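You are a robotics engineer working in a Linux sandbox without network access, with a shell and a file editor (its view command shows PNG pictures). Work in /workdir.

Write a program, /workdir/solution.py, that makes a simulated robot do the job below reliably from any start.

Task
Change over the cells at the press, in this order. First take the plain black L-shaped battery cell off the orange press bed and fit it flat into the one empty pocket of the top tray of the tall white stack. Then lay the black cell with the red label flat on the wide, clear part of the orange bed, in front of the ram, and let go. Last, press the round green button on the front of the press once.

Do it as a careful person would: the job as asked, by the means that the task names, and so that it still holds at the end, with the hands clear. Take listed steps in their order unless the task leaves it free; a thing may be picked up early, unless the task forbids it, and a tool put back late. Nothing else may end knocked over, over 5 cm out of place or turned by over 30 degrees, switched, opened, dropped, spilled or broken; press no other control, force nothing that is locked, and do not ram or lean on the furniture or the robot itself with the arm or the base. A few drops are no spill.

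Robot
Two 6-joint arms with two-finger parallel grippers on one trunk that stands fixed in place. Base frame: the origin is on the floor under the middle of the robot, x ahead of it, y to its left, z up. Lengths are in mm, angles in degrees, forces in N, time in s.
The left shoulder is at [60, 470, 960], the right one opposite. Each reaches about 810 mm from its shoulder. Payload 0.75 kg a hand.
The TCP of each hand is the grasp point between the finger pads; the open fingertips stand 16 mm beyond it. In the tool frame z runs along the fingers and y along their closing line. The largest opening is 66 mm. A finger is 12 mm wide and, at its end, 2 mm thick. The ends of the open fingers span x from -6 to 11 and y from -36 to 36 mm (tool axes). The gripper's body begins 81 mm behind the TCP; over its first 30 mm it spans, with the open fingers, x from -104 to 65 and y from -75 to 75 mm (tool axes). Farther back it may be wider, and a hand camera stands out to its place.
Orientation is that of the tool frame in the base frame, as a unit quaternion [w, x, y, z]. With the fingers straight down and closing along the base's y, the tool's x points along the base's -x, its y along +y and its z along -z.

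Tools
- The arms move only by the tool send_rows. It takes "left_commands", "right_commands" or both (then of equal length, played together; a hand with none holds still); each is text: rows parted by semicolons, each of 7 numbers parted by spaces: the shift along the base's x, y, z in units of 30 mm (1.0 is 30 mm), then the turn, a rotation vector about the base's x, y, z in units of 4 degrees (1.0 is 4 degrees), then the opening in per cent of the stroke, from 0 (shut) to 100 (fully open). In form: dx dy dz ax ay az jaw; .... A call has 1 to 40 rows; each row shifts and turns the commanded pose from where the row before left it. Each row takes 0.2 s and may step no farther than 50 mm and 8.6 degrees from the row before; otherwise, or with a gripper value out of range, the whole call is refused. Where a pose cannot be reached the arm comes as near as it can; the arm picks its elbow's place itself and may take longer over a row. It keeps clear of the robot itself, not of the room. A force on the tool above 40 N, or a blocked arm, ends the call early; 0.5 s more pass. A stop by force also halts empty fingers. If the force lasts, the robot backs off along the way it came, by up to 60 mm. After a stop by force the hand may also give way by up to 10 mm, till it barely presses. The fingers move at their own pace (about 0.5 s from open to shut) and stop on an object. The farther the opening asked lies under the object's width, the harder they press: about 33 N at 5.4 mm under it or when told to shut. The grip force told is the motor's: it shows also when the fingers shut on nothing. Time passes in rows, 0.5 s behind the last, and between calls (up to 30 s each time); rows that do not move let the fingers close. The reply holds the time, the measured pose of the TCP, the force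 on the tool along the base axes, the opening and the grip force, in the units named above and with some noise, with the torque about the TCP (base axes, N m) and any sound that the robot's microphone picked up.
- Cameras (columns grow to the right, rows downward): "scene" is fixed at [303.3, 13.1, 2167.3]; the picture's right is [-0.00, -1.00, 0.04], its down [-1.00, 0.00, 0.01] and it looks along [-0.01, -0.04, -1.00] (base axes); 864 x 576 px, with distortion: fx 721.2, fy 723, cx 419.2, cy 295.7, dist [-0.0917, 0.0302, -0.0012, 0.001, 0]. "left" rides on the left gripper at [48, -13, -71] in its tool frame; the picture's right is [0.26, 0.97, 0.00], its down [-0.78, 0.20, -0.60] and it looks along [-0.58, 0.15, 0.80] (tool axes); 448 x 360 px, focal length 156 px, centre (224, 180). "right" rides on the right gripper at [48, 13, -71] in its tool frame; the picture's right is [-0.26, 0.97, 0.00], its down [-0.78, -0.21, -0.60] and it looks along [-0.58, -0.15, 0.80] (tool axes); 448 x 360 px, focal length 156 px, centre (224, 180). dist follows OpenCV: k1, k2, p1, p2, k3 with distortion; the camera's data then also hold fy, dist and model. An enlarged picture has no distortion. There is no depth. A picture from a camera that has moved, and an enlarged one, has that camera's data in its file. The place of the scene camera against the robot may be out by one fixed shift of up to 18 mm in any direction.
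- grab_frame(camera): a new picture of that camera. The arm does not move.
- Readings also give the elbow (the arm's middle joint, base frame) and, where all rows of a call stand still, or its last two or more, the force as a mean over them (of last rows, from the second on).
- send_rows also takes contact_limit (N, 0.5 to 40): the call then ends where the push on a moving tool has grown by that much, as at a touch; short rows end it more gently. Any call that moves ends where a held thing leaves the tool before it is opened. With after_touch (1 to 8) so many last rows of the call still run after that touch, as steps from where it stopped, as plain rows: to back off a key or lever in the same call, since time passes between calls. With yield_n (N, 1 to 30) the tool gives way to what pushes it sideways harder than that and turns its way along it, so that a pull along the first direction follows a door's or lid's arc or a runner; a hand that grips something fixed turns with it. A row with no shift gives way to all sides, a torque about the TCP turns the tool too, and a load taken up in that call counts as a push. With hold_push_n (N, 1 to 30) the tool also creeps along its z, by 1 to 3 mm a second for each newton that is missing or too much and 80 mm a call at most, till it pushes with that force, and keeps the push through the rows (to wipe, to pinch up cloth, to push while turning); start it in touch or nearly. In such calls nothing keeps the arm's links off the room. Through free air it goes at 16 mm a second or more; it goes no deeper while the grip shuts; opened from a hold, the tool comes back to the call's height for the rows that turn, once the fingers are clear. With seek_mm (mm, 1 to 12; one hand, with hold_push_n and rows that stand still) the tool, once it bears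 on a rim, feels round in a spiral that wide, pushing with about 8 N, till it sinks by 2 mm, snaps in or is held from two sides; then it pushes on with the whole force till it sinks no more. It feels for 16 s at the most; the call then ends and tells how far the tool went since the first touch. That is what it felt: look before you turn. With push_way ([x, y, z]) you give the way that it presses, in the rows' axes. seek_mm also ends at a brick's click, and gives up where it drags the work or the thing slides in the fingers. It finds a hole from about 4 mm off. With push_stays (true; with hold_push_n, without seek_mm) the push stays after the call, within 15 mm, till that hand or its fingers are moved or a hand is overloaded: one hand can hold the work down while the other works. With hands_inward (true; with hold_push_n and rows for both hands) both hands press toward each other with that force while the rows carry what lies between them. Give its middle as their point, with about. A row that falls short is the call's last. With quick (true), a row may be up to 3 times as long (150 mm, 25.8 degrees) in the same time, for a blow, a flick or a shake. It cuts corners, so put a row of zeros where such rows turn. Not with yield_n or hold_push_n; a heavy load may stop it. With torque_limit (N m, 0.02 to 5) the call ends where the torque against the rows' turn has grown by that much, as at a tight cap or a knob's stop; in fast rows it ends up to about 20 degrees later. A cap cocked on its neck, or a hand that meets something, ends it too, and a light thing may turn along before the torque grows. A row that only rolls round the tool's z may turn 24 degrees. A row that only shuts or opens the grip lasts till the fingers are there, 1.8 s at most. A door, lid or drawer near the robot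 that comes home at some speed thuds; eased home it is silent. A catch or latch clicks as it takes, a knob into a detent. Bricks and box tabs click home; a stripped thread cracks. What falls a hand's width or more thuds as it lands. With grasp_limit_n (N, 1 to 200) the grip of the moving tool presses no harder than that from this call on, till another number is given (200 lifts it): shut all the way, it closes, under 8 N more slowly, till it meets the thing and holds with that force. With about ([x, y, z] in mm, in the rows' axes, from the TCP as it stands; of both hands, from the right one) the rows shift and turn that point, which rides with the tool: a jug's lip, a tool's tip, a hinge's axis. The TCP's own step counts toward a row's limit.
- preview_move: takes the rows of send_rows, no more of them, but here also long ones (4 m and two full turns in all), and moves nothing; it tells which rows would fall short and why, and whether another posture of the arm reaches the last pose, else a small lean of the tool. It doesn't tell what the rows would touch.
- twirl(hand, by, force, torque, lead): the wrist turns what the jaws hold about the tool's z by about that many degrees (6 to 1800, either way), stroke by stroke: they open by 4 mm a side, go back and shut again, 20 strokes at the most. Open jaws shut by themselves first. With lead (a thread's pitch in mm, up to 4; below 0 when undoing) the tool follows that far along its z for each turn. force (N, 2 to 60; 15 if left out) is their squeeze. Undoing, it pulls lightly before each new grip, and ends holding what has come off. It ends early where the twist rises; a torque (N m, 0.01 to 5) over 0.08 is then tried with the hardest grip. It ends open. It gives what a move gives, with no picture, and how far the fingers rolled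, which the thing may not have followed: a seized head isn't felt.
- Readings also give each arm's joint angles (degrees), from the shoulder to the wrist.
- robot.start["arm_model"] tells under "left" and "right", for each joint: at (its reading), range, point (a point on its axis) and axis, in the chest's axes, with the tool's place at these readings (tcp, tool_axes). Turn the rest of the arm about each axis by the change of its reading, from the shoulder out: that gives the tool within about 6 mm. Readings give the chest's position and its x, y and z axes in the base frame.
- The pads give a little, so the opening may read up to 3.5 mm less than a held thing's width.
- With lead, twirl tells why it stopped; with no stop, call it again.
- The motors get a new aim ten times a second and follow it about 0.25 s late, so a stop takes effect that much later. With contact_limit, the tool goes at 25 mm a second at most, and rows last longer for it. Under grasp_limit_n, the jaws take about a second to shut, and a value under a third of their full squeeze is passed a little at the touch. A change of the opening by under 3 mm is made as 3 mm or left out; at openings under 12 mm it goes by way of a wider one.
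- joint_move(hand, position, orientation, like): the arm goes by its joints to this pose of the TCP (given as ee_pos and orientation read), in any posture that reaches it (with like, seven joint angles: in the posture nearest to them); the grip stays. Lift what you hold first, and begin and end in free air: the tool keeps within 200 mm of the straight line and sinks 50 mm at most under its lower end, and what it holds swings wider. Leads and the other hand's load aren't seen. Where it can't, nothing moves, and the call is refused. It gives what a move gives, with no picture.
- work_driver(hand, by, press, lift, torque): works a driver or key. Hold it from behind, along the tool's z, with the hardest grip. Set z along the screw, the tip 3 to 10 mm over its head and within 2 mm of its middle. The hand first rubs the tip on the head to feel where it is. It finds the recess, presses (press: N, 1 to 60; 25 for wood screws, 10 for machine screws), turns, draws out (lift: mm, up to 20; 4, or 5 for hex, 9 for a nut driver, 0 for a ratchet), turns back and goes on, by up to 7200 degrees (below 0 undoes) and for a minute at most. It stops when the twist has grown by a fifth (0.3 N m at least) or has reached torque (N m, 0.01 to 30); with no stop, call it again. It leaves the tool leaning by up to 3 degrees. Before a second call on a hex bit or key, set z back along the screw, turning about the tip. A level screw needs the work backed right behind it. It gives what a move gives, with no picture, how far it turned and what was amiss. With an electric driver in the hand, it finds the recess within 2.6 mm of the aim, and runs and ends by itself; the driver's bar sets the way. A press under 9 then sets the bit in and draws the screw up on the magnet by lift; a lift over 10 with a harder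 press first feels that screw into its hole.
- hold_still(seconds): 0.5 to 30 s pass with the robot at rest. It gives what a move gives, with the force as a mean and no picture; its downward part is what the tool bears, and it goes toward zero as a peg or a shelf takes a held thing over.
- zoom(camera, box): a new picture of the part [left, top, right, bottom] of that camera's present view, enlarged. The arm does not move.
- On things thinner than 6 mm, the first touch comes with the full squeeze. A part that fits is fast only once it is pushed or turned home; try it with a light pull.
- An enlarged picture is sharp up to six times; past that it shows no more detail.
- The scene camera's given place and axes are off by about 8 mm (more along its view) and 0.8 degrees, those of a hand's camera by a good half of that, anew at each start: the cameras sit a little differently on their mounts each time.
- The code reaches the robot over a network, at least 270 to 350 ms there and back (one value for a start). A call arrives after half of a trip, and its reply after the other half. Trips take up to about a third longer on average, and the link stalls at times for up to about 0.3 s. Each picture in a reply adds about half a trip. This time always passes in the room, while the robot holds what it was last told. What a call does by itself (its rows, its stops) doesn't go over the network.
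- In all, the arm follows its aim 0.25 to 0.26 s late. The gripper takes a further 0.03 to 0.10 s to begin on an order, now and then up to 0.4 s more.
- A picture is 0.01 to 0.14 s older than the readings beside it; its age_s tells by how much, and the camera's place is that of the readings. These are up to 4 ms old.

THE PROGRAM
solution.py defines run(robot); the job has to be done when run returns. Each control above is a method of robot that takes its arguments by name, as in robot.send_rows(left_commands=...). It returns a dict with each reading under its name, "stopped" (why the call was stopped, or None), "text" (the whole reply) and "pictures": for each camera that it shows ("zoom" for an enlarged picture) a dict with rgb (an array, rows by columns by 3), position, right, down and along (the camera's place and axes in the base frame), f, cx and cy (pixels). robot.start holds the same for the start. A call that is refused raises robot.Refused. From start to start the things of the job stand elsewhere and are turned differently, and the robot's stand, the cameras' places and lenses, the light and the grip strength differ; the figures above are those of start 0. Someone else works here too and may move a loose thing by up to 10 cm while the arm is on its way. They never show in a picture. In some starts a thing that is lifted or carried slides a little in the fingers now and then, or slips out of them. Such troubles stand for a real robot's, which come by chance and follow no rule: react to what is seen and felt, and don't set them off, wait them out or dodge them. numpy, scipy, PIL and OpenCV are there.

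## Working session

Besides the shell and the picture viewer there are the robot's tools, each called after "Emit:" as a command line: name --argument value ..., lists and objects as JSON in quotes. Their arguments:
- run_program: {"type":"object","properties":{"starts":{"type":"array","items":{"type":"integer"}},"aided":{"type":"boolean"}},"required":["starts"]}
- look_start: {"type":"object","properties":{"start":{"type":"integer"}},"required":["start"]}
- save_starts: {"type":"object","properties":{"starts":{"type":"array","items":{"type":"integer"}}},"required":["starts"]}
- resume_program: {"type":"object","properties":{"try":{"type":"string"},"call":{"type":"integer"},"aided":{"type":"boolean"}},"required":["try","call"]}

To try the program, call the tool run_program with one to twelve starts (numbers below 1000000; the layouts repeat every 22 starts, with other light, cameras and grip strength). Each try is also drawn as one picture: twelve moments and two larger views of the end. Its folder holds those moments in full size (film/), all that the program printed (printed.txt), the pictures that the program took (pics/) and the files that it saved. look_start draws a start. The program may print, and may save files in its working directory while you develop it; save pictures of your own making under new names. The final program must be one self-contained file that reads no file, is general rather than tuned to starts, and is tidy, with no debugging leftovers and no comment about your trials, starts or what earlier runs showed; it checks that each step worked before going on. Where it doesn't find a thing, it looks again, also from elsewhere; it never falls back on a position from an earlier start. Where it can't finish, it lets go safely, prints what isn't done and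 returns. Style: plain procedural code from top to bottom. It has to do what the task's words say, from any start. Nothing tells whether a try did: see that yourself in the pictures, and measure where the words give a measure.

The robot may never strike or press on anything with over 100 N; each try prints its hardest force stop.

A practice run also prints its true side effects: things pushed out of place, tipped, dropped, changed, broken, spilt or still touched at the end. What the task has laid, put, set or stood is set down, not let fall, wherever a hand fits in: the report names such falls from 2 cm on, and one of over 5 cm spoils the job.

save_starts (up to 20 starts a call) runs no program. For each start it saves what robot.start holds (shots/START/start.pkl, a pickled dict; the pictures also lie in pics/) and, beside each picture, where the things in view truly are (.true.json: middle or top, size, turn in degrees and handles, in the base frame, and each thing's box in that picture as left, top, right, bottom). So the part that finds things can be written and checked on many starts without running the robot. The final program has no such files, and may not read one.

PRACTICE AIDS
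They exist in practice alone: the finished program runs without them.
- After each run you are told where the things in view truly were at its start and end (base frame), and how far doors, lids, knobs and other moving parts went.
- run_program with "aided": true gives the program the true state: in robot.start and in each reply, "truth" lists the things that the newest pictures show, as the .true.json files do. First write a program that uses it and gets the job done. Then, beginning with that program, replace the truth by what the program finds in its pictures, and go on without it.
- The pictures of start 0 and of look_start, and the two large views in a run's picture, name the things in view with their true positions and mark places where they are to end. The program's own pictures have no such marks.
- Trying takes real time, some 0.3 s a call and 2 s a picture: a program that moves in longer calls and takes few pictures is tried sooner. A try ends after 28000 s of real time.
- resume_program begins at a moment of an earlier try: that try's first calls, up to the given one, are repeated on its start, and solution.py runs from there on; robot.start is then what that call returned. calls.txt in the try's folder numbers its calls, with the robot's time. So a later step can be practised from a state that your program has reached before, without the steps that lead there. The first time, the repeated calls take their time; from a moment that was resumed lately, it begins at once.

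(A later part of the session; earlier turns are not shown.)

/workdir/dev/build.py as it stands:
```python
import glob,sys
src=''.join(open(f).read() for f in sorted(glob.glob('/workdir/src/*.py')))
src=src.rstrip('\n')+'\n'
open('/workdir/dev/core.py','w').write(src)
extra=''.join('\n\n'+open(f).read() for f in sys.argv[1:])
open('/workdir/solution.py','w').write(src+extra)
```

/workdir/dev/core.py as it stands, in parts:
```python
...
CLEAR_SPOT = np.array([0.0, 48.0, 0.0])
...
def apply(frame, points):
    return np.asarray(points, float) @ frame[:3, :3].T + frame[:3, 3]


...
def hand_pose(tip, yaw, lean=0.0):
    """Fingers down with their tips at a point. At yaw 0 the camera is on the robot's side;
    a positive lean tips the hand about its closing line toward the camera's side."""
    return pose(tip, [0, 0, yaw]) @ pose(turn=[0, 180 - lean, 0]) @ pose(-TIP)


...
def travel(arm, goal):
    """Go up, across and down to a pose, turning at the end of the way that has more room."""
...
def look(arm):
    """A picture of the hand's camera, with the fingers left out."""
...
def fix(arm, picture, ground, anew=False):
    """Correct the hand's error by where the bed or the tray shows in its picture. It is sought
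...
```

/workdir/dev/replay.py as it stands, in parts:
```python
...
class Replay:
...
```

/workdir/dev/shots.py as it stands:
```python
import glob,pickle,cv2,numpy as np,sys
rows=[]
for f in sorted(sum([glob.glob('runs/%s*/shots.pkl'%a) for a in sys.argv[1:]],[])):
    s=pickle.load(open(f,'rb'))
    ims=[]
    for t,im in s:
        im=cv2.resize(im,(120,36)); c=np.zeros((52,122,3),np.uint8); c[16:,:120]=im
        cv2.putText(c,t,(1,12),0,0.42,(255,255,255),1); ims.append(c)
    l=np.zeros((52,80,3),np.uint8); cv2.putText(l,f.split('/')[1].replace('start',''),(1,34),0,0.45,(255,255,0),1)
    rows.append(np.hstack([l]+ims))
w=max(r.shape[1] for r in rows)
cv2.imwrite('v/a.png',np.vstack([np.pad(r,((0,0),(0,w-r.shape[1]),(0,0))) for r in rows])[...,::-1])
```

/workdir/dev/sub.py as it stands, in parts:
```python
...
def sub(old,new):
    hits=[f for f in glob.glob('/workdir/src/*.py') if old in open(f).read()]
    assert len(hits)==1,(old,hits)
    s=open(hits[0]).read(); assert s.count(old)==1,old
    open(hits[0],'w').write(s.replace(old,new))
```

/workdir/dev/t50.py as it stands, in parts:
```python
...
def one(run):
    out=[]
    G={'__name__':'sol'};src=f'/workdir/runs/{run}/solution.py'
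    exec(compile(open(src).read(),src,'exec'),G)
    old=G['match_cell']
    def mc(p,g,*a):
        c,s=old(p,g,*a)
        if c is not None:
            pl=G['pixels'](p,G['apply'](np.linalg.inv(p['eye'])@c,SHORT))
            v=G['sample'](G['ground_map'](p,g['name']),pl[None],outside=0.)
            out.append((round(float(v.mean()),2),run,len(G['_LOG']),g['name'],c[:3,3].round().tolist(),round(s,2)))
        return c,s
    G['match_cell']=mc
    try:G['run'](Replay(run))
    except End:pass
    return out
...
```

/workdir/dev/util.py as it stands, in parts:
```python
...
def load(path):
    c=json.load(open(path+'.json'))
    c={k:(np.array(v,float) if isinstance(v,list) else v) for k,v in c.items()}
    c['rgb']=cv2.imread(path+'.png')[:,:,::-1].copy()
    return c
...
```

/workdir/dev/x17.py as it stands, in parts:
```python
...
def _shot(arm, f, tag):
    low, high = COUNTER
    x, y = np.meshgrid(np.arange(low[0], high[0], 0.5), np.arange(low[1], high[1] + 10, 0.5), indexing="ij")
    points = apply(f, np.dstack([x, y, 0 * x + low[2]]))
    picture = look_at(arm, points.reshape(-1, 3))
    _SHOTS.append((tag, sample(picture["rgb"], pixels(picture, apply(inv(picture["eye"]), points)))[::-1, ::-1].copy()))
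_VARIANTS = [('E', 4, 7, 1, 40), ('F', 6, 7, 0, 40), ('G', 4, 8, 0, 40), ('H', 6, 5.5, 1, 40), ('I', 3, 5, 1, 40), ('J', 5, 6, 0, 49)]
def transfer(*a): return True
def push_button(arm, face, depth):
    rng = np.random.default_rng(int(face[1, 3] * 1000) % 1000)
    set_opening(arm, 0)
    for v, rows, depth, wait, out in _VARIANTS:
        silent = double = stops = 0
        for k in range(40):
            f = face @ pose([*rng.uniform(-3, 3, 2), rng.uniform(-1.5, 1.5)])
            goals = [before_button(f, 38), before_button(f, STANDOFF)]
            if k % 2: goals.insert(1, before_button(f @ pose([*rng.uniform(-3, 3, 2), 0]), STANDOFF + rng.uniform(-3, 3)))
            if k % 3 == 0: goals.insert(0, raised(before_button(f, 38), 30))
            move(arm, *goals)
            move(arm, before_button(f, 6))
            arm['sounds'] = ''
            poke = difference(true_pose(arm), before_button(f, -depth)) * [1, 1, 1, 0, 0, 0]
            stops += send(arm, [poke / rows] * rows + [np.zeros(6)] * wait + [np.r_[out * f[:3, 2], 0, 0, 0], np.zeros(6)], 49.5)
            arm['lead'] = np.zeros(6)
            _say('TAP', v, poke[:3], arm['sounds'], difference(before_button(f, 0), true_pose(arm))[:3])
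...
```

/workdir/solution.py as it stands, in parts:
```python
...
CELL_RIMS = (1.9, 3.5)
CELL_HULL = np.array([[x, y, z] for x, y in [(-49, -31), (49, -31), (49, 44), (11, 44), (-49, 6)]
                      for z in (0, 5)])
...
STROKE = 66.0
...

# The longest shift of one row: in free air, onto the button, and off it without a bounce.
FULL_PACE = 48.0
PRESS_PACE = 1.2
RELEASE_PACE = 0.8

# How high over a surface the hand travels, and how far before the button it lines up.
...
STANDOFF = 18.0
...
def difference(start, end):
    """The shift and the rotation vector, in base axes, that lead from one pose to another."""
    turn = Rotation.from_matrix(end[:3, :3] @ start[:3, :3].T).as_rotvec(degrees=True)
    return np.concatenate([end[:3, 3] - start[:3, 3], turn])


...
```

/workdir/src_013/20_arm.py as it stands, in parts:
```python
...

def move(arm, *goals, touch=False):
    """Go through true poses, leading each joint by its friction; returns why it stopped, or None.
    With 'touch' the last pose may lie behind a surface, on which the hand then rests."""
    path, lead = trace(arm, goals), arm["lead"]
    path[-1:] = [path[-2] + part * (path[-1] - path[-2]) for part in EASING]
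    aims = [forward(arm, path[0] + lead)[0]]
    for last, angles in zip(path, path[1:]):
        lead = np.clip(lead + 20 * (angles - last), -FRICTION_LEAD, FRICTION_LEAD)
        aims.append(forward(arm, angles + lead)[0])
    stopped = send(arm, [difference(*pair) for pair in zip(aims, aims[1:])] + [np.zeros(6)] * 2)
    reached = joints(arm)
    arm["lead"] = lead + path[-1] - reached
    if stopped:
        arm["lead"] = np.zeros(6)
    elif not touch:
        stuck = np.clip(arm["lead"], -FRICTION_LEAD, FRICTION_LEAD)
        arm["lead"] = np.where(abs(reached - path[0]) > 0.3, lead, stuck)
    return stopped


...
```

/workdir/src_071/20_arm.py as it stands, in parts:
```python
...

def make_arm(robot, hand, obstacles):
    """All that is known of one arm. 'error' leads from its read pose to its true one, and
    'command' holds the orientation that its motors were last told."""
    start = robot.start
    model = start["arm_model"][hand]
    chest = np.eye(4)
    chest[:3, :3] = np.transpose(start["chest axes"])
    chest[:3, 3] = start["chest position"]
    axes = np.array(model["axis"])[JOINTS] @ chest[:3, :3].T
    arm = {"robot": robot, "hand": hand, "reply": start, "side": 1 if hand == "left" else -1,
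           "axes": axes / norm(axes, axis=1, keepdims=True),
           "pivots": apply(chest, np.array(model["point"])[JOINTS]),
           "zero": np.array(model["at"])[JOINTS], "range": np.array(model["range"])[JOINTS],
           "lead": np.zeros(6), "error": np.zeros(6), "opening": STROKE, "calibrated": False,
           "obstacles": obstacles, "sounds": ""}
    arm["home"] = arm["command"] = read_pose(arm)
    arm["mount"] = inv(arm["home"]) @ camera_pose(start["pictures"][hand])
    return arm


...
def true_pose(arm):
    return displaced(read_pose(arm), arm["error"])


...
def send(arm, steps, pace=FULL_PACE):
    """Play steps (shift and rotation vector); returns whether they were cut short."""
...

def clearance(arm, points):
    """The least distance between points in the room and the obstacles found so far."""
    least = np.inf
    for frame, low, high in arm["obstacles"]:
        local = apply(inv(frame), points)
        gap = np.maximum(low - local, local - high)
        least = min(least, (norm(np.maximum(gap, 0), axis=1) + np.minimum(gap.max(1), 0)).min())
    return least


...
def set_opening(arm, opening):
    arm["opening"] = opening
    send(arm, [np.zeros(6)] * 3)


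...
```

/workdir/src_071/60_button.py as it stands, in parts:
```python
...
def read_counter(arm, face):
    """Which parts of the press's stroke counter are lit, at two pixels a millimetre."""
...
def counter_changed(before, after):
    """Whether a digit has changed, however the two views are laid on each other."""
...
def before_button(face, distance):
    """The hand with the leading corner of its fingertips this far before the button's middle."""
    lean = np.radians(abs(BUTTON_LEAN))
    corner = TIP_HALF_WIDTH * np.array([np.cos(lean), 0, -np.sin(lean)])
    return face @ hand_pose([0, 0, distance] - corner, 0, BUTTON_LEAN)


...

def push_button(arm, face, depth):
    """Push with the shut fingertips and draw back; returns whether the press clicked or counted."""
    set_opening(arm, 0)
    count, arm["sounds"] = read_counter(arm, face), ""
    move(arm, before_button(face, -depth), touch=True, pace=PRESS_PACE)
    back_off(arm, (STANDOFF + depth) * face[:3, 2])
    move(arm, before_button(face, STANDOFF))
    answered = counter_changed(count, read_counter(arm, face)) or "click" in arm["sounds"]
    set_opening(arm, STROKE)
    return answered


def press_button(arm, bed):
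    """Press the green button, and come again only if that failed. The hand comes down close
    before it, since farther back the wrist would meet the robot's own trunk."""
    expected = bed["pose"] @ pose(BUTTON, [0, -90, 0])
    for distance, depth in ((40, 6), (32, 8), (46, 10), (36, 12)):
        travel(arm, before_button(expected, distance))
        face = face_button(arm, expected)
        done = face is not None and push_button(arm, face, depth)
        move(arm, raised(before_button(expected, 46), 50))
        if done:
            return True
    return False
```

View /workdir/v/a.png

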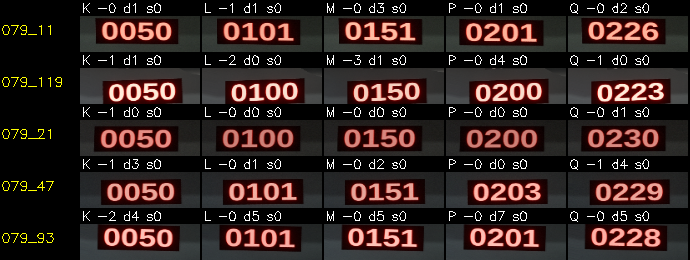

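```bash
cd /workdir; cat dev/replay.py; cat dev/sub.py; ls runs/*/log.pkl | awk -F/ '{print substr($2,1,3)}' | uniq -c | tail -30 | tr '\n' ' '; grep -n 'pace\|PACE\|back_off' src/*
```

```text
# replays a logged run through the present solution.py (as long as the calls agree in kind)
import sys,pickle,glob,os
sys.path.insert(0,'/workdir/dev')
from util import *
import numpy as np
class End(BaseException):pass
class Replay:
    replay=True
    class Refused(Exception):pass
    def __init__(s,run,upto=9999):
        s.start,s.log=pickle.load(open(sorted(glob.glob(f'/workdir/runs/{run.rstrip(chr(47))}*/log.pkl'))[0],'rb'));s.k=0;s.upto=upto
    def __getattr__(s,n):
        def f(**k):
            if s.k>=min(s.upto,len(s.log)) or s.log[s.k][0]!=n:raise End()
            s.k+=1;return s.log[s.k-1][2]
        return f
def replay(run,upto=9999,own=True):
    G={'__name__':'sol'};src=sorted(glob.glob(f'/workdir/runs/{run}*/solution.py'))[0] if own else '/workdir/solution.py'
    exec(compile(open(src).read(),src,'exec'),G)
    try:G['run'](Replay(run,upto))
    except End:pass
    return G
def overlay(G,calls,s=2):
    ims=[]
    for c in calls:
        fs=[f for f in G['_FITS'] if f[0]==c]
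        if not fs: ims.append(G['_LOG'][c-1][2]['pictures']['zoom']['rgb']);continue
        p=fs[0][1];im=cv2.resize(p['rgb'],None,fx=s,fy=s,interpolation=cv2.INTER_CUBIC)
        best={}
        for f in fs:
            k=len(f[2][0])
            if k not in best or f[4][2]>=best[k][4][2]:best[k]=f
        for _,q,e,guess,out in best.values():
            for fr,col in((guess,(255,255,0)),(out[0],(0,255,0))):
                f=np.linalg.inv(q['eye'])@fr;low,high,ways,o=e
                facing=np.sum((np.linalg.inv(f)[:3,3]-high)*o,axis=1)>0
                P=G['apply'](f,np.where(facing[:,None],low,high));pl=G['pixels'](q,P);u=(pl+.5)*s-.5
                cl=G['sample'](q['clear'],pl[None],outside=0.)[0]
                for a,z,v in zip(u,P[:,2],cl):
                    if z>10 and abs(a).max()<5000 and v>.99:cv2.circle(im,(int(round(a[0]*16)),int(round(a[1]*16))),16 if col[0]==0 else 8,col,-1,cv2.LINE_AA,4)
        ims.append(im)
    return ims
if __name__=='__main__':
    run,cols,W=sys.argv[1],int(sys.argv[2]),int(sys.argv[3]);calls=[int(a) for a in sys.argv[4:]]
    G=replay(run,max(calls)+1)
    grid(overlay(G,calls),cols,W,'/workdir/v/a.png',calls)
import glob
def sub(old,new):
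    hits=[f for f in glob.glob('/workdir/src/*.py') if old in open(f).read()]
    assert len(hits)==1,(old,hits)
    s=open(hits[0]).read(); assert s.count(old)==1,old
    open(hits[0],'w').write(s.replace(old,new))
      1 011       4 012      10 013       6 019       8 022       1 025       1 026       1 027      10 028       1 029       1 030       1 031       2 033       1 034       4 036      12 040      12 044       4 045       2 047       6 053       1 055       4 058       3 059       3 060       1 062       2 063       3 070       3 073       5 078       5 079 src/10_head.py:65:HAND_POINTS = np.array([[x, y, z] for a, b in HAND_BOXES for x in np.linspace(a[0], b[0], 3)
src/10_head.py:66:                        for y in np.linspace(a[1], b[1], 7) for z in np.linspace(a[2], b[2], 3)])
src/10_head.py:79:FULL_PACE = 48.0
src/10_head.py:80:PRESS_PACE = 1.2
src/10_head.py:81:RELEASE_PACE = 0.8
src/20_arm.py:109:def send(arm, steps, pace=FULL_PACE):
src/20_arm.py:113:        count = int(max(norm(change[:3]) / pace, norm(change[3:]) / 8.4)) + 1
src/20_arm.py:128:def move(arm, *goals, touch=False, pace=FULL_PACE):
src/20_arm.py:139:    stopped = send(arm, [difference(*pair) for pair in zip(aims, aims[1:])] + [np.zeros(6)] * 2, pace)
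src/20_arm.py:150:def back_off(arm, shift):
src/20_arm.py:153:    stopped = send(arm, [np.append(shift, [0, 0, 0])], RELEASE_PACE)
src/30_vis.py:145:            points += list((np.linspace(start, end, count) + [0, opening / 2, 0]) * mirror)
src/60_button.py:66:    move(arm, before_button(face, -depth), touch=True, pace=PRESS_PACE)
src/60_button.py:67:    back_off(arm, (STANDOFF + depth) * face[:3, 2])
```

```bash
cd /workdir; python3 - <<'E'
import sys; sys.path.insert(0,'dev')
from sub import sub
sub('''# The longest shift of one row: in free air, onto the button, and off it without a bounce.
FULL_PACE = 48.0
PRESS_PACE = 1.2
RELEASE_PACE = 0.8
''','''# The longest shift of one row: in free air, and onto the button.
FULL_PACE = 48.0
PRESS_PACE = 1.5
''')
sub('def send(arm, steps, pace=FULL_PACE):','def send(arm, steps):')
sub('norm(change[:3]) / pace, norm','norm(change[:3]) / FULL_PACE, norm')
sub('def move(arm, *goals, touch=False, pace=FULL_PACE):','def move(arm, *goals, touch=False):')
sub(' + [np.zeros(6)] * 2, pace)',' + [np.zeros(6)] * 2)')
s=open('src/20_arm.py').read()
a=s.index('def back_off'); b=s.index('def clearance')
open('src/20_arm.py','w').write(s[:a]+s[b:])
s=open('src/60_button.py').read()
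a=s.index('def push_button'); b=s.index('def press_button')
open('src/60_button.py','w').write(s[:a]+'''def tap(arm, face, depth):
    """Ease the fingertips in and take them off in one quick row, so that the button cannot chatter."""
    move(arm, before_button(face, 6))
    outward = np.append(face[:3, 2], [0, 0, 0])
    way = difference(before_button(face, -depth), true_pose(arm)) @ outward
    count = int(abs(way) / PRESS_PACE) + 1
    send(arm, [-way / count * outward] * count + [(FULL_PACE - 1) * outward, np.zeros(6)])
    arm["lead"] = np.zeros(6)


def push_button(arm, face, depth):
    """Push with the shut fingertips; returns whether the press clicked or counted."""
    set_opening(arm, 0)
    count, arm["sounds"] = read_counter(arm, face), ""
    tap(arm, face, depth)
    move(arm, before_button(face, STANDOFF))
    answered = counter_changed(count, read_counter(arm, face)) or "click" in arm["sounds"]
    set_opening(arm, STROKE)
    return answered


'''+s[b:])
E
python3 dev/build.py dev/wrap.py
cat > dev/t60.py <<'E'
# clearance of the carried cell along the planned carry paths of logged runs
import sys,glob; sys.path.insert(0,'/workdir/dev')
from replay import *
from multiprocessing import Pool
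def one(run):
    G={'__name__':'sol'};src=f'/workdir/runs/{run}/solution.py'
    exec(compile(open(src).read(),src,'exec'),G)
    out=[];H=[None];op,om=G['put'],G['move']
    def put(arm,held,*a):
        H[0]=held;return op(arm,held,*a)
    def move(arm,*g,**k):
        if H[0] is not None:
            cl=[]
            for an in G['trace'](arm,g):
                f=G['displaced'](G['forward'](arm,an)[0],arm['error'])
                P=G['apply'](f@H[0],G['CELL_HULL'])
                cl.append(min(G['clearance']({'obstacles':[o]},P) for o in arm['obstacles'][:2]))
            out.append('%s %.0f>%.0f@%d/%d'%(arm['hand'][0],cl[0],min(cl),np.argmin(cl),len(cl)));H[0]=None
        return om(arm,*g,**k)
    G['put'],G['move']=put,move
    import io,contextlib
    with contextlib.redirect_stdout(io.StringIO()):
        try:G['run'](Replay(run))
        except End:pass
    return run+' '+'; '.join(out)
runs=[f.split('/')[1] for a in sys.argv[1:] for f in sorted(glob.glob(f'runs/{a}*/log.pkl'))]
for l in Pool(4).imap(one,runs):print(l)
E
nproc; timeout 560 python3 dev/t60.py 028 040 053 070
```

```text
2
028_start30 
028_start31 
028_start32 
028_start33 
028_start34 
028_start35 
028_start36 
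028_start44 
028_start45 
028_start51 
040_start62 l 53>46@6/16; r 152>30@19/22; r 37>30@7/8
040_start63 l 22>22@1/21; r 151>30@21/22
040_start64 l 26>26@1/47; r 153>30@21/22; r 150>30@19/22
040_start65 l 17>17@1/22; r 160>28@14/23
040_start66 l 5>5@1/19; r 153>30@19/22
040_start67 l 10>10@1/25; l 74>74@1/5; r 153>30@19/22
040_start68 l 30>30@6/27; r 164>30@21/22; r 158>30@21/22; r 30>30@5/7
040_start69 l -4>-4@1/53; r 154>30@19/22
040_start70 l 10>9@3/17; r 159>29@20/23
040_start71 l 33>29@5/12; r 122>30@31/32
040_start72 l 42>27@10/16; r 150>30@19/22
040_start73 l 48>33@6/13; r 155>30@19/22
053_start35 l 35>32@4/48; r 150>30@21/22
053_start36 l 47>43@6/16; r 156>30@21/22
053_start63 l 22>22@1/21; r 152>30@21/22
053_start71 l 32>28@5/12; r 120>30@32/33
053_start80 l 31>30@5/16; r 155>30@21/22
053_start82 l 14>14@1/53; r 166>30@22/23
070_start104 l 27>27@1/53; r 166>30@22/23
070_start106 l 48>29@11/16; r 213>26@21/24
070_start97 l 43>41@2/18; l 84>84@0/5; r 156>30@21/22
```

```bash
cd /workdir; python3 - <<'E'
import glob,json
seen={}
for f in glob.glob('shots/*/pics/*scene*.true.json')+glob.glob('shots/*/*scene*.true.json'):
    t=json.load(open(f)); t=t if isinstance(t,list) else t.get('things',t)
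    for o in t:
        if 'orange press bed' in str(o): seen[int(f.split('/')[1])]=[round(x) for x in (o.get('top') or o.get('middle'))]
print(len(seen)); 
import collections
c=collections.defaultdict(list)
for k,v in seen.items(): c[tuple(v)].append(k)
print(dict(c))
E
grep -h find_bed runs/0[4-7]*/trace.txt | awk '{print $3,$4,$5}' | tr -d '[' | sort -n | sed -n '1,3p;$p'; grep -n 'chest position\|pivots' -m1 runs/070_start104/trace.txt
```

```text
24
{(425, 48, 875): [3, 8, 5, 17, 21, 9, 2, 11, 13, 6, 14, 19, 20, 10, 18, 15, 12, 16, 4], (425, -2, 875): [23, 7, 0, 22, 1]}
396. -27. 875.
399. -51. 875.
402. -24. 875.
459. 0. 875.
```

```bash
cd /workdir; python3 - <<'E'
s=open('dev/x17.py').read()
s=s[:s.index('_VARIANTS')]+'''def transfer(*a): return True
_old_press_button, _old_push_button = press_button, push_button
_STAT = [0, 0, 0]
def push_button(arm, face, depth):
    ok = _old_push_button(arm, face, depth)
    n = arm['sounds'].count('click'); _STAT[0] += 1; _STAT[1] += n == 0; _STAT[2] += n > 1
    if _STAT[0] % 5 == 0: _shot(arm, face, '%d -%d d%d' % tuple(_STAT))
    return ok
def press_button(arm, bed):
    rng = np.random.default_rng(3)
    for k in range(20):
        travel(arm, hand_pose(apply(bed['pose'], CLEAR_SPOT + [0, 0, 40]), rng.uniform(-20, 90), rng.uniform(-10, 20)))
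        fix(arm, look(arm), bed)
        if not _old_press_button(arm, bed): print('failed', k)
    _pk.dump(_SHOTS, open('shots.pkl', 'wb'))
    return True
'''
open('dev/x19.py','w').write(s)
E
python3 dev/build.py dev/wrap.py dev/x19.py
```

```text
(no output)
```

Emit:
run_program --starts '[104,23,119,88]' --aided true

```text
start 104: the program ran to its end; ended at 726 s after 344 calls; force stops 0; side effects: none; picture: runs/080_start104/film.png
truly, at the start (base frame, mm): battery cell middle [421.0, 62.0, 877.0], turned -7.0 degrees; top tray middle right pocket top [429.0, 251.0, 860.0], turned -89.0 degrees; red-flagged battery cell middle [390.0, -290.0, 762.0], turned -90.0 degrees; orange press bed top [425.0, 48.0, 875.0], turned -90.0 degrees; green press button middle [368.0, -60.0, 836.0], slid to -0.0 (shut 0.0, open 3.0); cell tabs middle [368.0, 219.0, 863.0], turned to 12.7 degrees (shut 0.0, open 20.0); cell tabs middle [456.0, 95.0, 878.0], turned to 18.0 degrees (shut 0.0, open 20.0); battery cell middle [330.0, 249.0, 862.0], turned -89.0 degrees; press ram middle [529.0, 0.0, 931.0], slid to 0.0 (shut 0.0, open 10.0); cell tray middle [426.0, 313.0, 861.0], turned -89.0 degrees; cell tabs middle [364.0, 343.0, 863.0], turned to 17.4 degrees (shut 0.0, open 20.0); cell tray middle [426.0, 313.0, 852.0], turned -89.0 degrees; battery cell middle [528.0, 253.0, 862.0], turned -89.0 degrees; cell tray middle [426.0, 313.0, 842.0], turned -89.0 degrees; battery cell middle [327.0, 372.0, 862.0], turned -89.0 degrees; cell tray middle [426.0, 313.0, 833.0], turned -89.0 degrees
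truly, at the end (base frame, mm): battery cell middle [421.0, 62.0, 877.0], turned -7.0 degrees; top tray middle right pocket top [429.0, 251.0, 860.0], turned -89.0 degrees; red-flagged battery cell middle [390.0, -290.0, 762.0], turned -90.0 degrees; orange press bed top [425.0, 48.0, 875.0], turned -90.0 degrees; green press button middle [368.0, -60.0, 836.0], slid to -0.0 (shut 0.0, open 3.0); battery cell middle [327.0, 372.0, 862.0], turned -89.0 degrees; battery cell middle [426.0, 375.0, 862.0], turned -88.0 degrees; cell tabs middle [364.0, 343.0, 863.0], turned to 17.4 degrees (shut 0.0, open 20.0); cell tabs middle [463.0, 345.0, 863.0], turned to 17.4 degrees (shut 0.0, open 20.0); cell tray middle [426.0, 313.0, 861.0], turned -89.0 degrees; battery cell middle [525.0, 377.0, 862.0], turned -89.0 degrees; cell tray middle [426.0, 313.0, 852.0], turned -89.0 degrees; cell tray middle [426.0, 313.0, 842.0], turned -89.0 degrees; digital caliper middle [393.0, -390.0, 763.0], turned -167.0 degrees; cell tray middle [426.0, 313.0, 833.0], turned -89.0 degrees; cell tray middle [426.0, 313.0, 823.0], turned -89.0 degrees
truly, parts that move: green press button slides from 0 (shut) to 3 (open) mm: -0 at the start, -0 to -0 on the way, -0 at the end; cell tabs turns from 0 (shut) to 20 (open) degrees: 12.7 at the start, 12.7 to 12.7 on the way, 12.7 at the end; cell tabs turns from 0 (shut) to 20 (open) degrees: 18 at the start, 18 to 18 on the way, 18 at the end; press ram slides from 0 (shut) to 10 (open) mm: 0 at the start, 0 to 0 on the way, 0 at the end; cell tabs turns from 0 (shut) to 20 (open) degrees: 17.4 at the start, 17.4 to 17.4 on the way, 17.4 at the end; cell tabs turns from 0 (shut) to 20 (open) degrees: 17.4 at the start, 17.4 to 17.4 on the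 way, 17.4 at the end; press power switch turns from -22 (shut) to 22 (open) degrees: 22 at the start, 22 to 22 on the way, 22 at the end; cell tabs turns from 0 (shut) to 20 (open) degrees: 16.5 at the start, 16.5 to 16.5 on the way, 16.5 at the end
Done.

start 23: the program ran to its end; ended at 778 s after 362 calls; force stops 1, the hardest at 40 N; side effects: none; picture: runs/080_start23/film.png
truly, at the start (base frame, mm): battery cell middle [433.0, 13.0, 877.0], turned -1.0 degrees; top tray middle right pocket top [429.0, 201.0, 860.0], turned -89.0 degrees; red-flagged battery cell middle [390.0, -340.0, 762.0], turned -90.0 degrees; orange press bed top [425.0, -2.0, 875.0], turned -90.0 degrees; press ram middle [529.0, -50.0, 931.0], slid to 0.0 (shut 0.0, open 10.0); press power switch middle [348.0, -120.0, 789.0], turned to 22.0 degrees (shut -22.0, open 22.0); cell tabs middle [464.0, 50.0, 878.0], turned to 18.0 degrees (shut 0.0, open 20.0); battery cell middle [426.0, 325.0, 862.0], turned -88.0 degrees; battery cell middle [327.0, 322.0, 862.0], turned -89.0 degrees; blue tester clamp middle [714.0, 689.0, 816.0], turned to 61.9 degrees (shut 0.0, open 62.0); cell tabs middle [364.0, 293.0, 863.0], turned to 17.4 degrees (shut 0.0, open 20.0); cell tabs middle [427.0, -371.0, 762.0], turned to -0.0 degrees (shut 0.0, open 20.0); cell tabs middle [368.0, 169.0, 863.0], turned to 12.7 degrees (shut 0.0, open 20.0); battery cell middle [524.0, 327.0, 862.0], turned -89.0 degrees; orange gauge lifter middle [638.0, 925.0, 828.0], slid to -0.0 (shut 0.0, open 20.0); cell tabs middle [463.0, 295.0, 863.0], turned to 17.4 degrees (shut 0.0, open 20.0)
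truly, at the end (base frame, mm): battery cell middle [409.0, 31.0, 877.0], turned -6.0 degrees; top tray middle right pocket top [429.0, 201.0, 860.0], turned -89.0 degrees; red-flagged battery cell middle [390.0, -340.0, 762.0], turned -90.0 degrees; orange press bed top [425.0, -2.0, 875.0], turned -90.0 degrees; battery cell middle [327.0, 322.0, 862.0], turned -89.0 degrees; battery cell middle [426.0, 325.0, 862.0], turned -88.0 degrees; digital caliper middle [393.0, -440.0, 763.0], turned -167.0 degrees; cell tabs middle [364.0, 293.0, 863.0], turned to 17.4 degrees (shut 0.0, open 20.0); caliper thumb wheel middle [439.0, -434.0, 766.0], turned to 38.2 degrees (shut 0.0, open 360.0); caliper slider middle [483.0, -436.0, 769.0], slid to 4.0 (shut 0.0, open 190.0); cell tabs middle [463.0, 295.0, 863.0], turned to 17.4 degrees (shut 0.0, open 20.0); battery cell middle [524.0, 327.0, 862.0], turned -89.0 degrees; cell tabs middle [427.0, -371.0, 762.0], turned to -0.0 degrees (shut 0.0, open 20.0); cell tray middle [426.0, 263.0, 861.0], turned -89.0 degrees; cell tray middle [426.0, 263.0, 852.0], turned -89.0 degrees; cell tray middle [426.0, 263.0, 842.0], turned -89.0 degrees
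truly, parts that move: press ram slides from 0 (shut) to 10 (open) mm: 0 at the start, 0 to 0 on the way, 0 at the end; press power switch turns from -22 (shut) to 22 (open) degrees: 22 at the start, 22 to 22 on the way, 22 at the end; cell tabs turns from 0 (shut) to 20 (open) degrees: 18 at the start, 18 to 18 on the way, 18 at the end; blue tester clamp turns from 0 (shut) to 62 (open) degrees: 61.9 at the start, 61.9 to 61.9 on the way, 61.9 at the end; cell tabs turns from 0 (shut) to 20 (open) degrees: 17.4 at the start, 17.4 to 17.4 on the way, 17.4 at the end; cell tabs turns from 0 (shut) to 20 (open) degrees: -0 at the start, -0 to -0 on the way, -0 at the end; cell tabs turns from 0 (shut) to 20 (open) degrees: 12.7 at the start, 12.7 to 12.7 on the way, 12.7 at the end; orange gauge lifter slides from 0 (shut) to 20 (open) mm: -0 at the start, -0 to -0 on the way, -0 at the end
Done.

start 119: the program ran to its end; ended at 713 s after 336 calls; force stops 0; side effects: none; picture: runs/080_start119/film.png
truly, at the start (base frame, mm): battery cell middle [447.0, 58.0, 877.0], turned -135.0 degrees; top tray middle right pocket top [429.0, 251.0, 860.0], turned -89.0 degrees; red-flagged battery cell middle [390.0, -290.0, 762.0], turned -90.0 degrees; orange press bed top [425.0, 48.0, 875.0], turned -90.0 degrees; green press button middle [368.0, -60.0, 836.0], slid to -0.0 (shut 0.0, open 3.0); cell tabs middle [368.0, 219.0, 863.0], turned to 12.7 degrees (shut 0.0, open 20.0); battery cell middle [330.0, 249.0, 862.0], turned -89.0 degrees; cell tabs middle [451.0, 10.0, 878.0], turned to 18.0 degrees (shut 0.0, open 20.0); press ram middle [529.0, 0.0, 931.0], slid to 0.0 (shut 0.0, open 10.0); press power switch middle [348.0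, -70.0, 789.0], turned to 22.0 degrees (shut -22.0, open 22.0); cell tray middle [426.0, 313.0, 861.0], turned -89.0 degrees; cell tabs middle [364.0, 343.0, 863.0], turned to 17.4 degrees (shut 0.0, open 20.0); cell tray middle [426.0, 313.0, 852.0], turned -89.0 degrees; cell tray middle [426.0, 313.0, 842.0], turned -89.0 degrees; battery cell middle [528.0, 253.0, 862.0], turned -89.0 degrees; battery cell middle [327.0, 372.0, 862.0], turned -89.0 degrees
truly, at the end (base frame, mm): battery cell middle [421.0, 42.0, 877.0], turned -133.0 degrees; top tray middle right pocket top [429.0, 251.0, 860.0], turned -89.0 degrees; red-flagged battery cell middle [390.0, -290.0, 762.0], turned -90.0 degrees; orange press bed top [425.0, 48.0, 875.0], turned -90.0 degrees; green press button middle [368.0, -60.0, 836.0], slid to -0.0 (shut 0.0, open 3.0); battery cell middle [327.0, 372.0, 862.0], turned -89.0 degrees; battery cell middle [426.0, 375.0, 862.0], turned -88.0 degrees; cell tabs middle [364.0, 343.0, 863.0], turned to 17.4 degrees (shut 0.0, open 20.0); cell tabs middle [463.0, 345.0, 863.0], turned to 17.4 degrees (shut 0.0, open 20.0); cell tray middle [426.0, 313.0, 861.0], turned -89.0 degrees; battery cell middle [525.0, 377.0, 862.0], turned -89.0 degrees; cell tray middle [426.0, 313.0, 852.0], turned -89.0 degrees; digital caliper middle [393.0, -390.0, 763.0], turned -167.0 degrees; cell tray middle [426.0, 313.0, 842.0], turned -89.0 degrees; cell tray middle [426.0, 313.0, 833.0], turned -89.0 degrees; caliper thumb wheel middle [439.0, -384.0, 766.0], turned to 38.2 degrees (shut 0.0, open 360.0)
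truly, parts that move: green press button slides from 0 (shut) to 3 (open) mm: -0 at the start, -0 to -0 on the way, -0 at the end; cell tabs turns from 0 (shut) to 20 (open) degrees: 12.7 at the start, 12.7 to 12.7 on the way, 12.7 at the end; cell tabs turns from 0 (shut) to 20 (open) degrees: 18 at the start, 18 to 18 on the way, 18 at the end; press ram slides from 0 (shut) to 10 (open) mm: 0 at the start, 0 to 0 on the way, 0 at the end; press power switch turns from -22 (shut) to 22 (open) degrees: 22 at the start, 22 to 22 on the way, 22 at the end; cell tabs turns from 0 (shut) to 20 (open) degrees: 17.4 at the start, 17.4 to 17.4 on the way, 17.4 at the end; cell tabs turns from 0 (shut) to 20 (open) degrees: 17.4 at the start, 17.4 to 17.4 on the way, 17.4 at the end; cell tabs turns from 0 (shut) to 20 (open) degrees: -0 at the start, -0 to -0 on the way, -0 at the end
Done.

start 88: the program ran to its end; ended at 744 s after 358 calls; force stops 0; side effects: none; picture: runs/080_start88/film.png
truly, at the start (base frame, mm): battery cell middle [430.0, 11.0, 877.0], turned -44.0 degrees; top tray middle right pocket top [429.0, 201.0, 860.0], turned -89.0 degrees; red-flagged battery cell middle [390.0, -340.0, 762.0], turned -90.0 degrees; orange press bed top [425.0, -2.0, 875.0], turned -90.0 degrees; green press button middle [368.0, -110.0, 836.0], slid to -0.0 (shut 0.0, open 3.0); cell tabs middle [368.0, 169.0, 863.0], turned to 12.7 degrees (shut 0.0, open 20.0); battery cell middle [330.0, 199.0, 862.0], turned -89.0 degrees; cell tabs middle [478.0, 16.0, 878.0], turned to 18.0 degrees (shut 0.0, open 20.0); counter reset button middle [371.0, -58.0, 836.0], slid to -0.0 (shut 0.0, open 2.0); press ram middle [529.0, -50.0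, 931.0], slid to 0.0 (shut 0.0, open 10.0); cell tray middle [426.0, 263.0, 861.0], turned -89.0 degrees; cell tabs middle [364.0, 293.0, 863.0], turned to 17.4 degrees (shut 0.0, open 20.0); battery cell middle [528.0, 203.0, 862.0], turned -89.0 degrees; cell tray middle [426.0, 263.0, 852.0], turned -89.0 degrees; cell tray middle [426.0, 263.0, 842.0], turned -89.0 degrees; cell tray middle [426.0, 263.0, 833.0], turned -89.0 degrees
truly, at the end (base frame, mm): battery cell middle [430.0, 11.0, 877.0], turned -44.0 degrees; top tray middle right pocket top [429.0, 201.0, 860.0], turned -89.0 degrees; red-flagged battery cell middle [390.0, -340.0, 762.0], turned -90.0 degrees; orange press bed top [425.0, -2.0, 875.0], turned -90.0 degrees; green press button middle [368.0, -110.0, 836.0], slid to -0.0 (shut 0.0, open 3.0); battery cell middle [327.0, 322.0, 862.0], turned -89.0 degrees; battery cell middle [426.0, 325.0, 862.0], turned -88.0 degrees; cell tabs middle [364.0, 293.0, 863.0], turned to 17.4 degrees (shut 0.0, open 20.0); digital caliper middle [393.0, -440.0, 763.0], turned -167.0 degrees; caliper thumb wheel middle [439.0, -434.0, 766.0], turned to 38.2 degrees (shut 0.0, open 360.0); cell tabs middle [463.0, 295.0, 863.0], turned to 17.4 degrees (shut 0.0, open 20.0); caliper slider middle [483.0, -436.0, 769.0], slid to 4.0 (shut 0.0, open 190.0); cell tray middle [426.0, 263.0, 861.0], turned -89.0 degrees; battery cell middle [524.0, 327.0, 862.0], turned -89.0 degrees; cell tray middle [426.0, 263.0, 852.0], turned -89.0 degrees; cell tabs middle [427.0, -371.0, 762.0], turned to -0.0 degrees (shut 0.0, open 20.0)
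truly, parts that move: green press button slides from 0 (shut) to 3 (open) mm: -0 at the start, -0 to -0 on the way, -0 at the end; cell tabs turns from 0 (shut) to 20 (open) degrees: 12.7 at the start, 12.7 to 12.7 on the way, 12.7 at the end; cell tabs turns from 0 (shut) to 20 (open) degrees: 18 at the start, 18 to 18 on the way, 18 at the end; counter reset button slides from 0 (shut) to 2 (open) mm: -0 at the start, -0 to -0 on the way, -0 at the end; press ram slides from 0 (shut) to 10 (open) mm: 0 at the start, 0 to 0 on the way, 0 at the end; cell tabs turns from 0 (shut) to 20 (open) degrees: 17.4 at the start, 17.4 to 17.4 on the way, 17.4 at the end; cell tabs turns from 0 (shut) to 20 (open) degrees: 17.4 at the start, 17.4 to 17.4 on the way, 17.4 at the end; press power switch turns from -22 (shut) to 22 (open) degrees: 22 at the start, 22 to 22 on the way, 22 at the end
Done.
```

```bash
cd /workdir; python3 dev/shots.py 080; grep -c STOP runs/080*/trace.txt; grep -h 'counter_changed' runs/080*/trace.txt | awk '{print $3}' | sort | uniq -c
```

```text
runs/080_start104/trace.txt:0
runs/080_start119/trace.txt:0
runs/080_start23/trace.txt:1
runs/080_start88/trace.txt:0
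      6 False
     74 True
```

View /workdir/v/a.png

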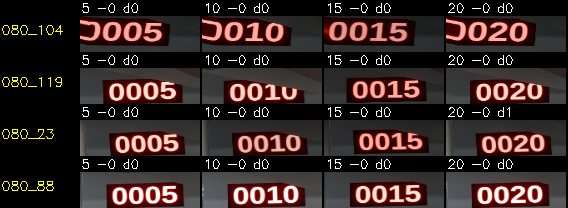

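```bash
cd /workdir; for r in runs/080*; do echo $r; grep counter_changed $r/trace.txt | grep -n False; done; grep -B9 -A8 STOP runs/080_start23/trace.txt | cut -c1-210; cat dev/t29.py
```

```text
runs/080_start104
runs/080_start119
6:108 counter_changed False 1192 1180
16:270 counter_changed False 1152 1129
runs/080_start23
6:116 counter_changed False 1115 1109
9:168 counter_changed False 1146 1136
16:286 counter_changed False 1059 1047
runs/080_start88
19:338 counter_changed False 1199 1196
261 measure_button [-0.4 -0.1 0. ] 1.00/45
262 set_opening@573 0 0.0 23.3
264 move@575 r [ 356.5 -132.9 830.3 -0. -50.6 0. ] miss [-0.6 -1.1 0.4 0.3 -0.2 -0.2] w 0.0 e118 F [-4. -5. 5.]
 SOUND 265 heard: click
266 move@580 r [ 344.5 -132.9 830.3 -0. -50.6 0. ] miss [-2. -2. 0.8 -0.4 0.3 -0.2] w 0.0 e118 F [ -2. -1. -10.]
267 counter_changed True 1044 1039
268 set_opening@583 66.0 66.0 0.0
270 move@586 r [ 310.7 -123. 881.7 -0. -50.6 -0. ] miss [ 1.2 2.1 -0.3 0.3 -0.3 -0. ] w 66.0 e117 F [ 2. -1. -10.]
270 press_button True
 STOP 271 stopped in row 22 right hand: the force on the tool passed its limit at 40 N the readings are from after the stop; the commanded pose is now the measured one
271 move@592 r [420. -15. 915. 21.2 6.8 2.6] miss [-41.3 -46.4 -5. 1. 0.2 -1.1] w 66.0 e44 F [18. 22. 6.]
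272 fix bed True [ -4.6 -11.2 -1.2 -2. -1.3 -1.5] 0.95/176
273 move@599 r [ 316.7 -123. 831.7 -0. -50.6 -0. ] miss [-4.5 -0.9 5.9 -0.2 -0.3 0.8] w 66.0 e119 F [-1. 0. 6.]
274 measure_button [ -2.1 -10.4 -2.8] 1.00/45
275 move@601 r [ 341.5 -133.4 829.6 -0. -50.6 0. ] miss [ 1.8 -2.3 -1.3 -0.4 0.2 -0.1] w 66.0 e119 F [-4. -6. 6.]
276 measure_button [-0.2 2. -1.5] 1.00/45
277 move@604 r [ 342.9 -131.4 829.4 -0. -50.6 0. ] miss [-0.7 -1.2 -1.8 -0.4 0. -0.4] w 66.0 e118 F [ -3. -12. 7.]
278 measure_button [-0.1 -0.1 -0.1] 1.00/45
from util import *
import sys
ims=[];lab=[]
for d in sorted(sum([glob.glob(f'runs/{r}_*') for r in sys.argv[1:]],[]),key=lambda s:int(s.split('start')[-1])):
    if not open(d+'/printed.txt').read().startswith('Done'): continue
    z=sorted(glob.glob(d+'/pics/*_zoom.png'))[-2:]
    ims.append(np.vstack([np.ascontiguousarray(cv2.imread(p)[::-1,::-1,::-1][70:290]) for p in z])); lab.append(d.split('start')[-1])
grid(ims,min(len(ims),12),110,'v/a.png',lab)
```

```bash
cd /workdir; python3 dev/build.py; cp solution.py dev/final_081.py; cp -r src src_081; awk 'length>110' solution.py | wc -l; python3 -m pyflakes solution.py 2>&1 | head; python3 - <<'E'
import re
s=open('/workdir/solution.py').read()
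names=re.findall(r'^def (\w+)|^([A-Z_]+) =',s,re.M)
print([n for a,b in names for n in [a or b] if len(re.findall(r'\b'+n+r'\b',s))<2], len(s.split('\n')))
E
```

```text
0
python3.13: No module named pyflakes
['run'] 1057
```

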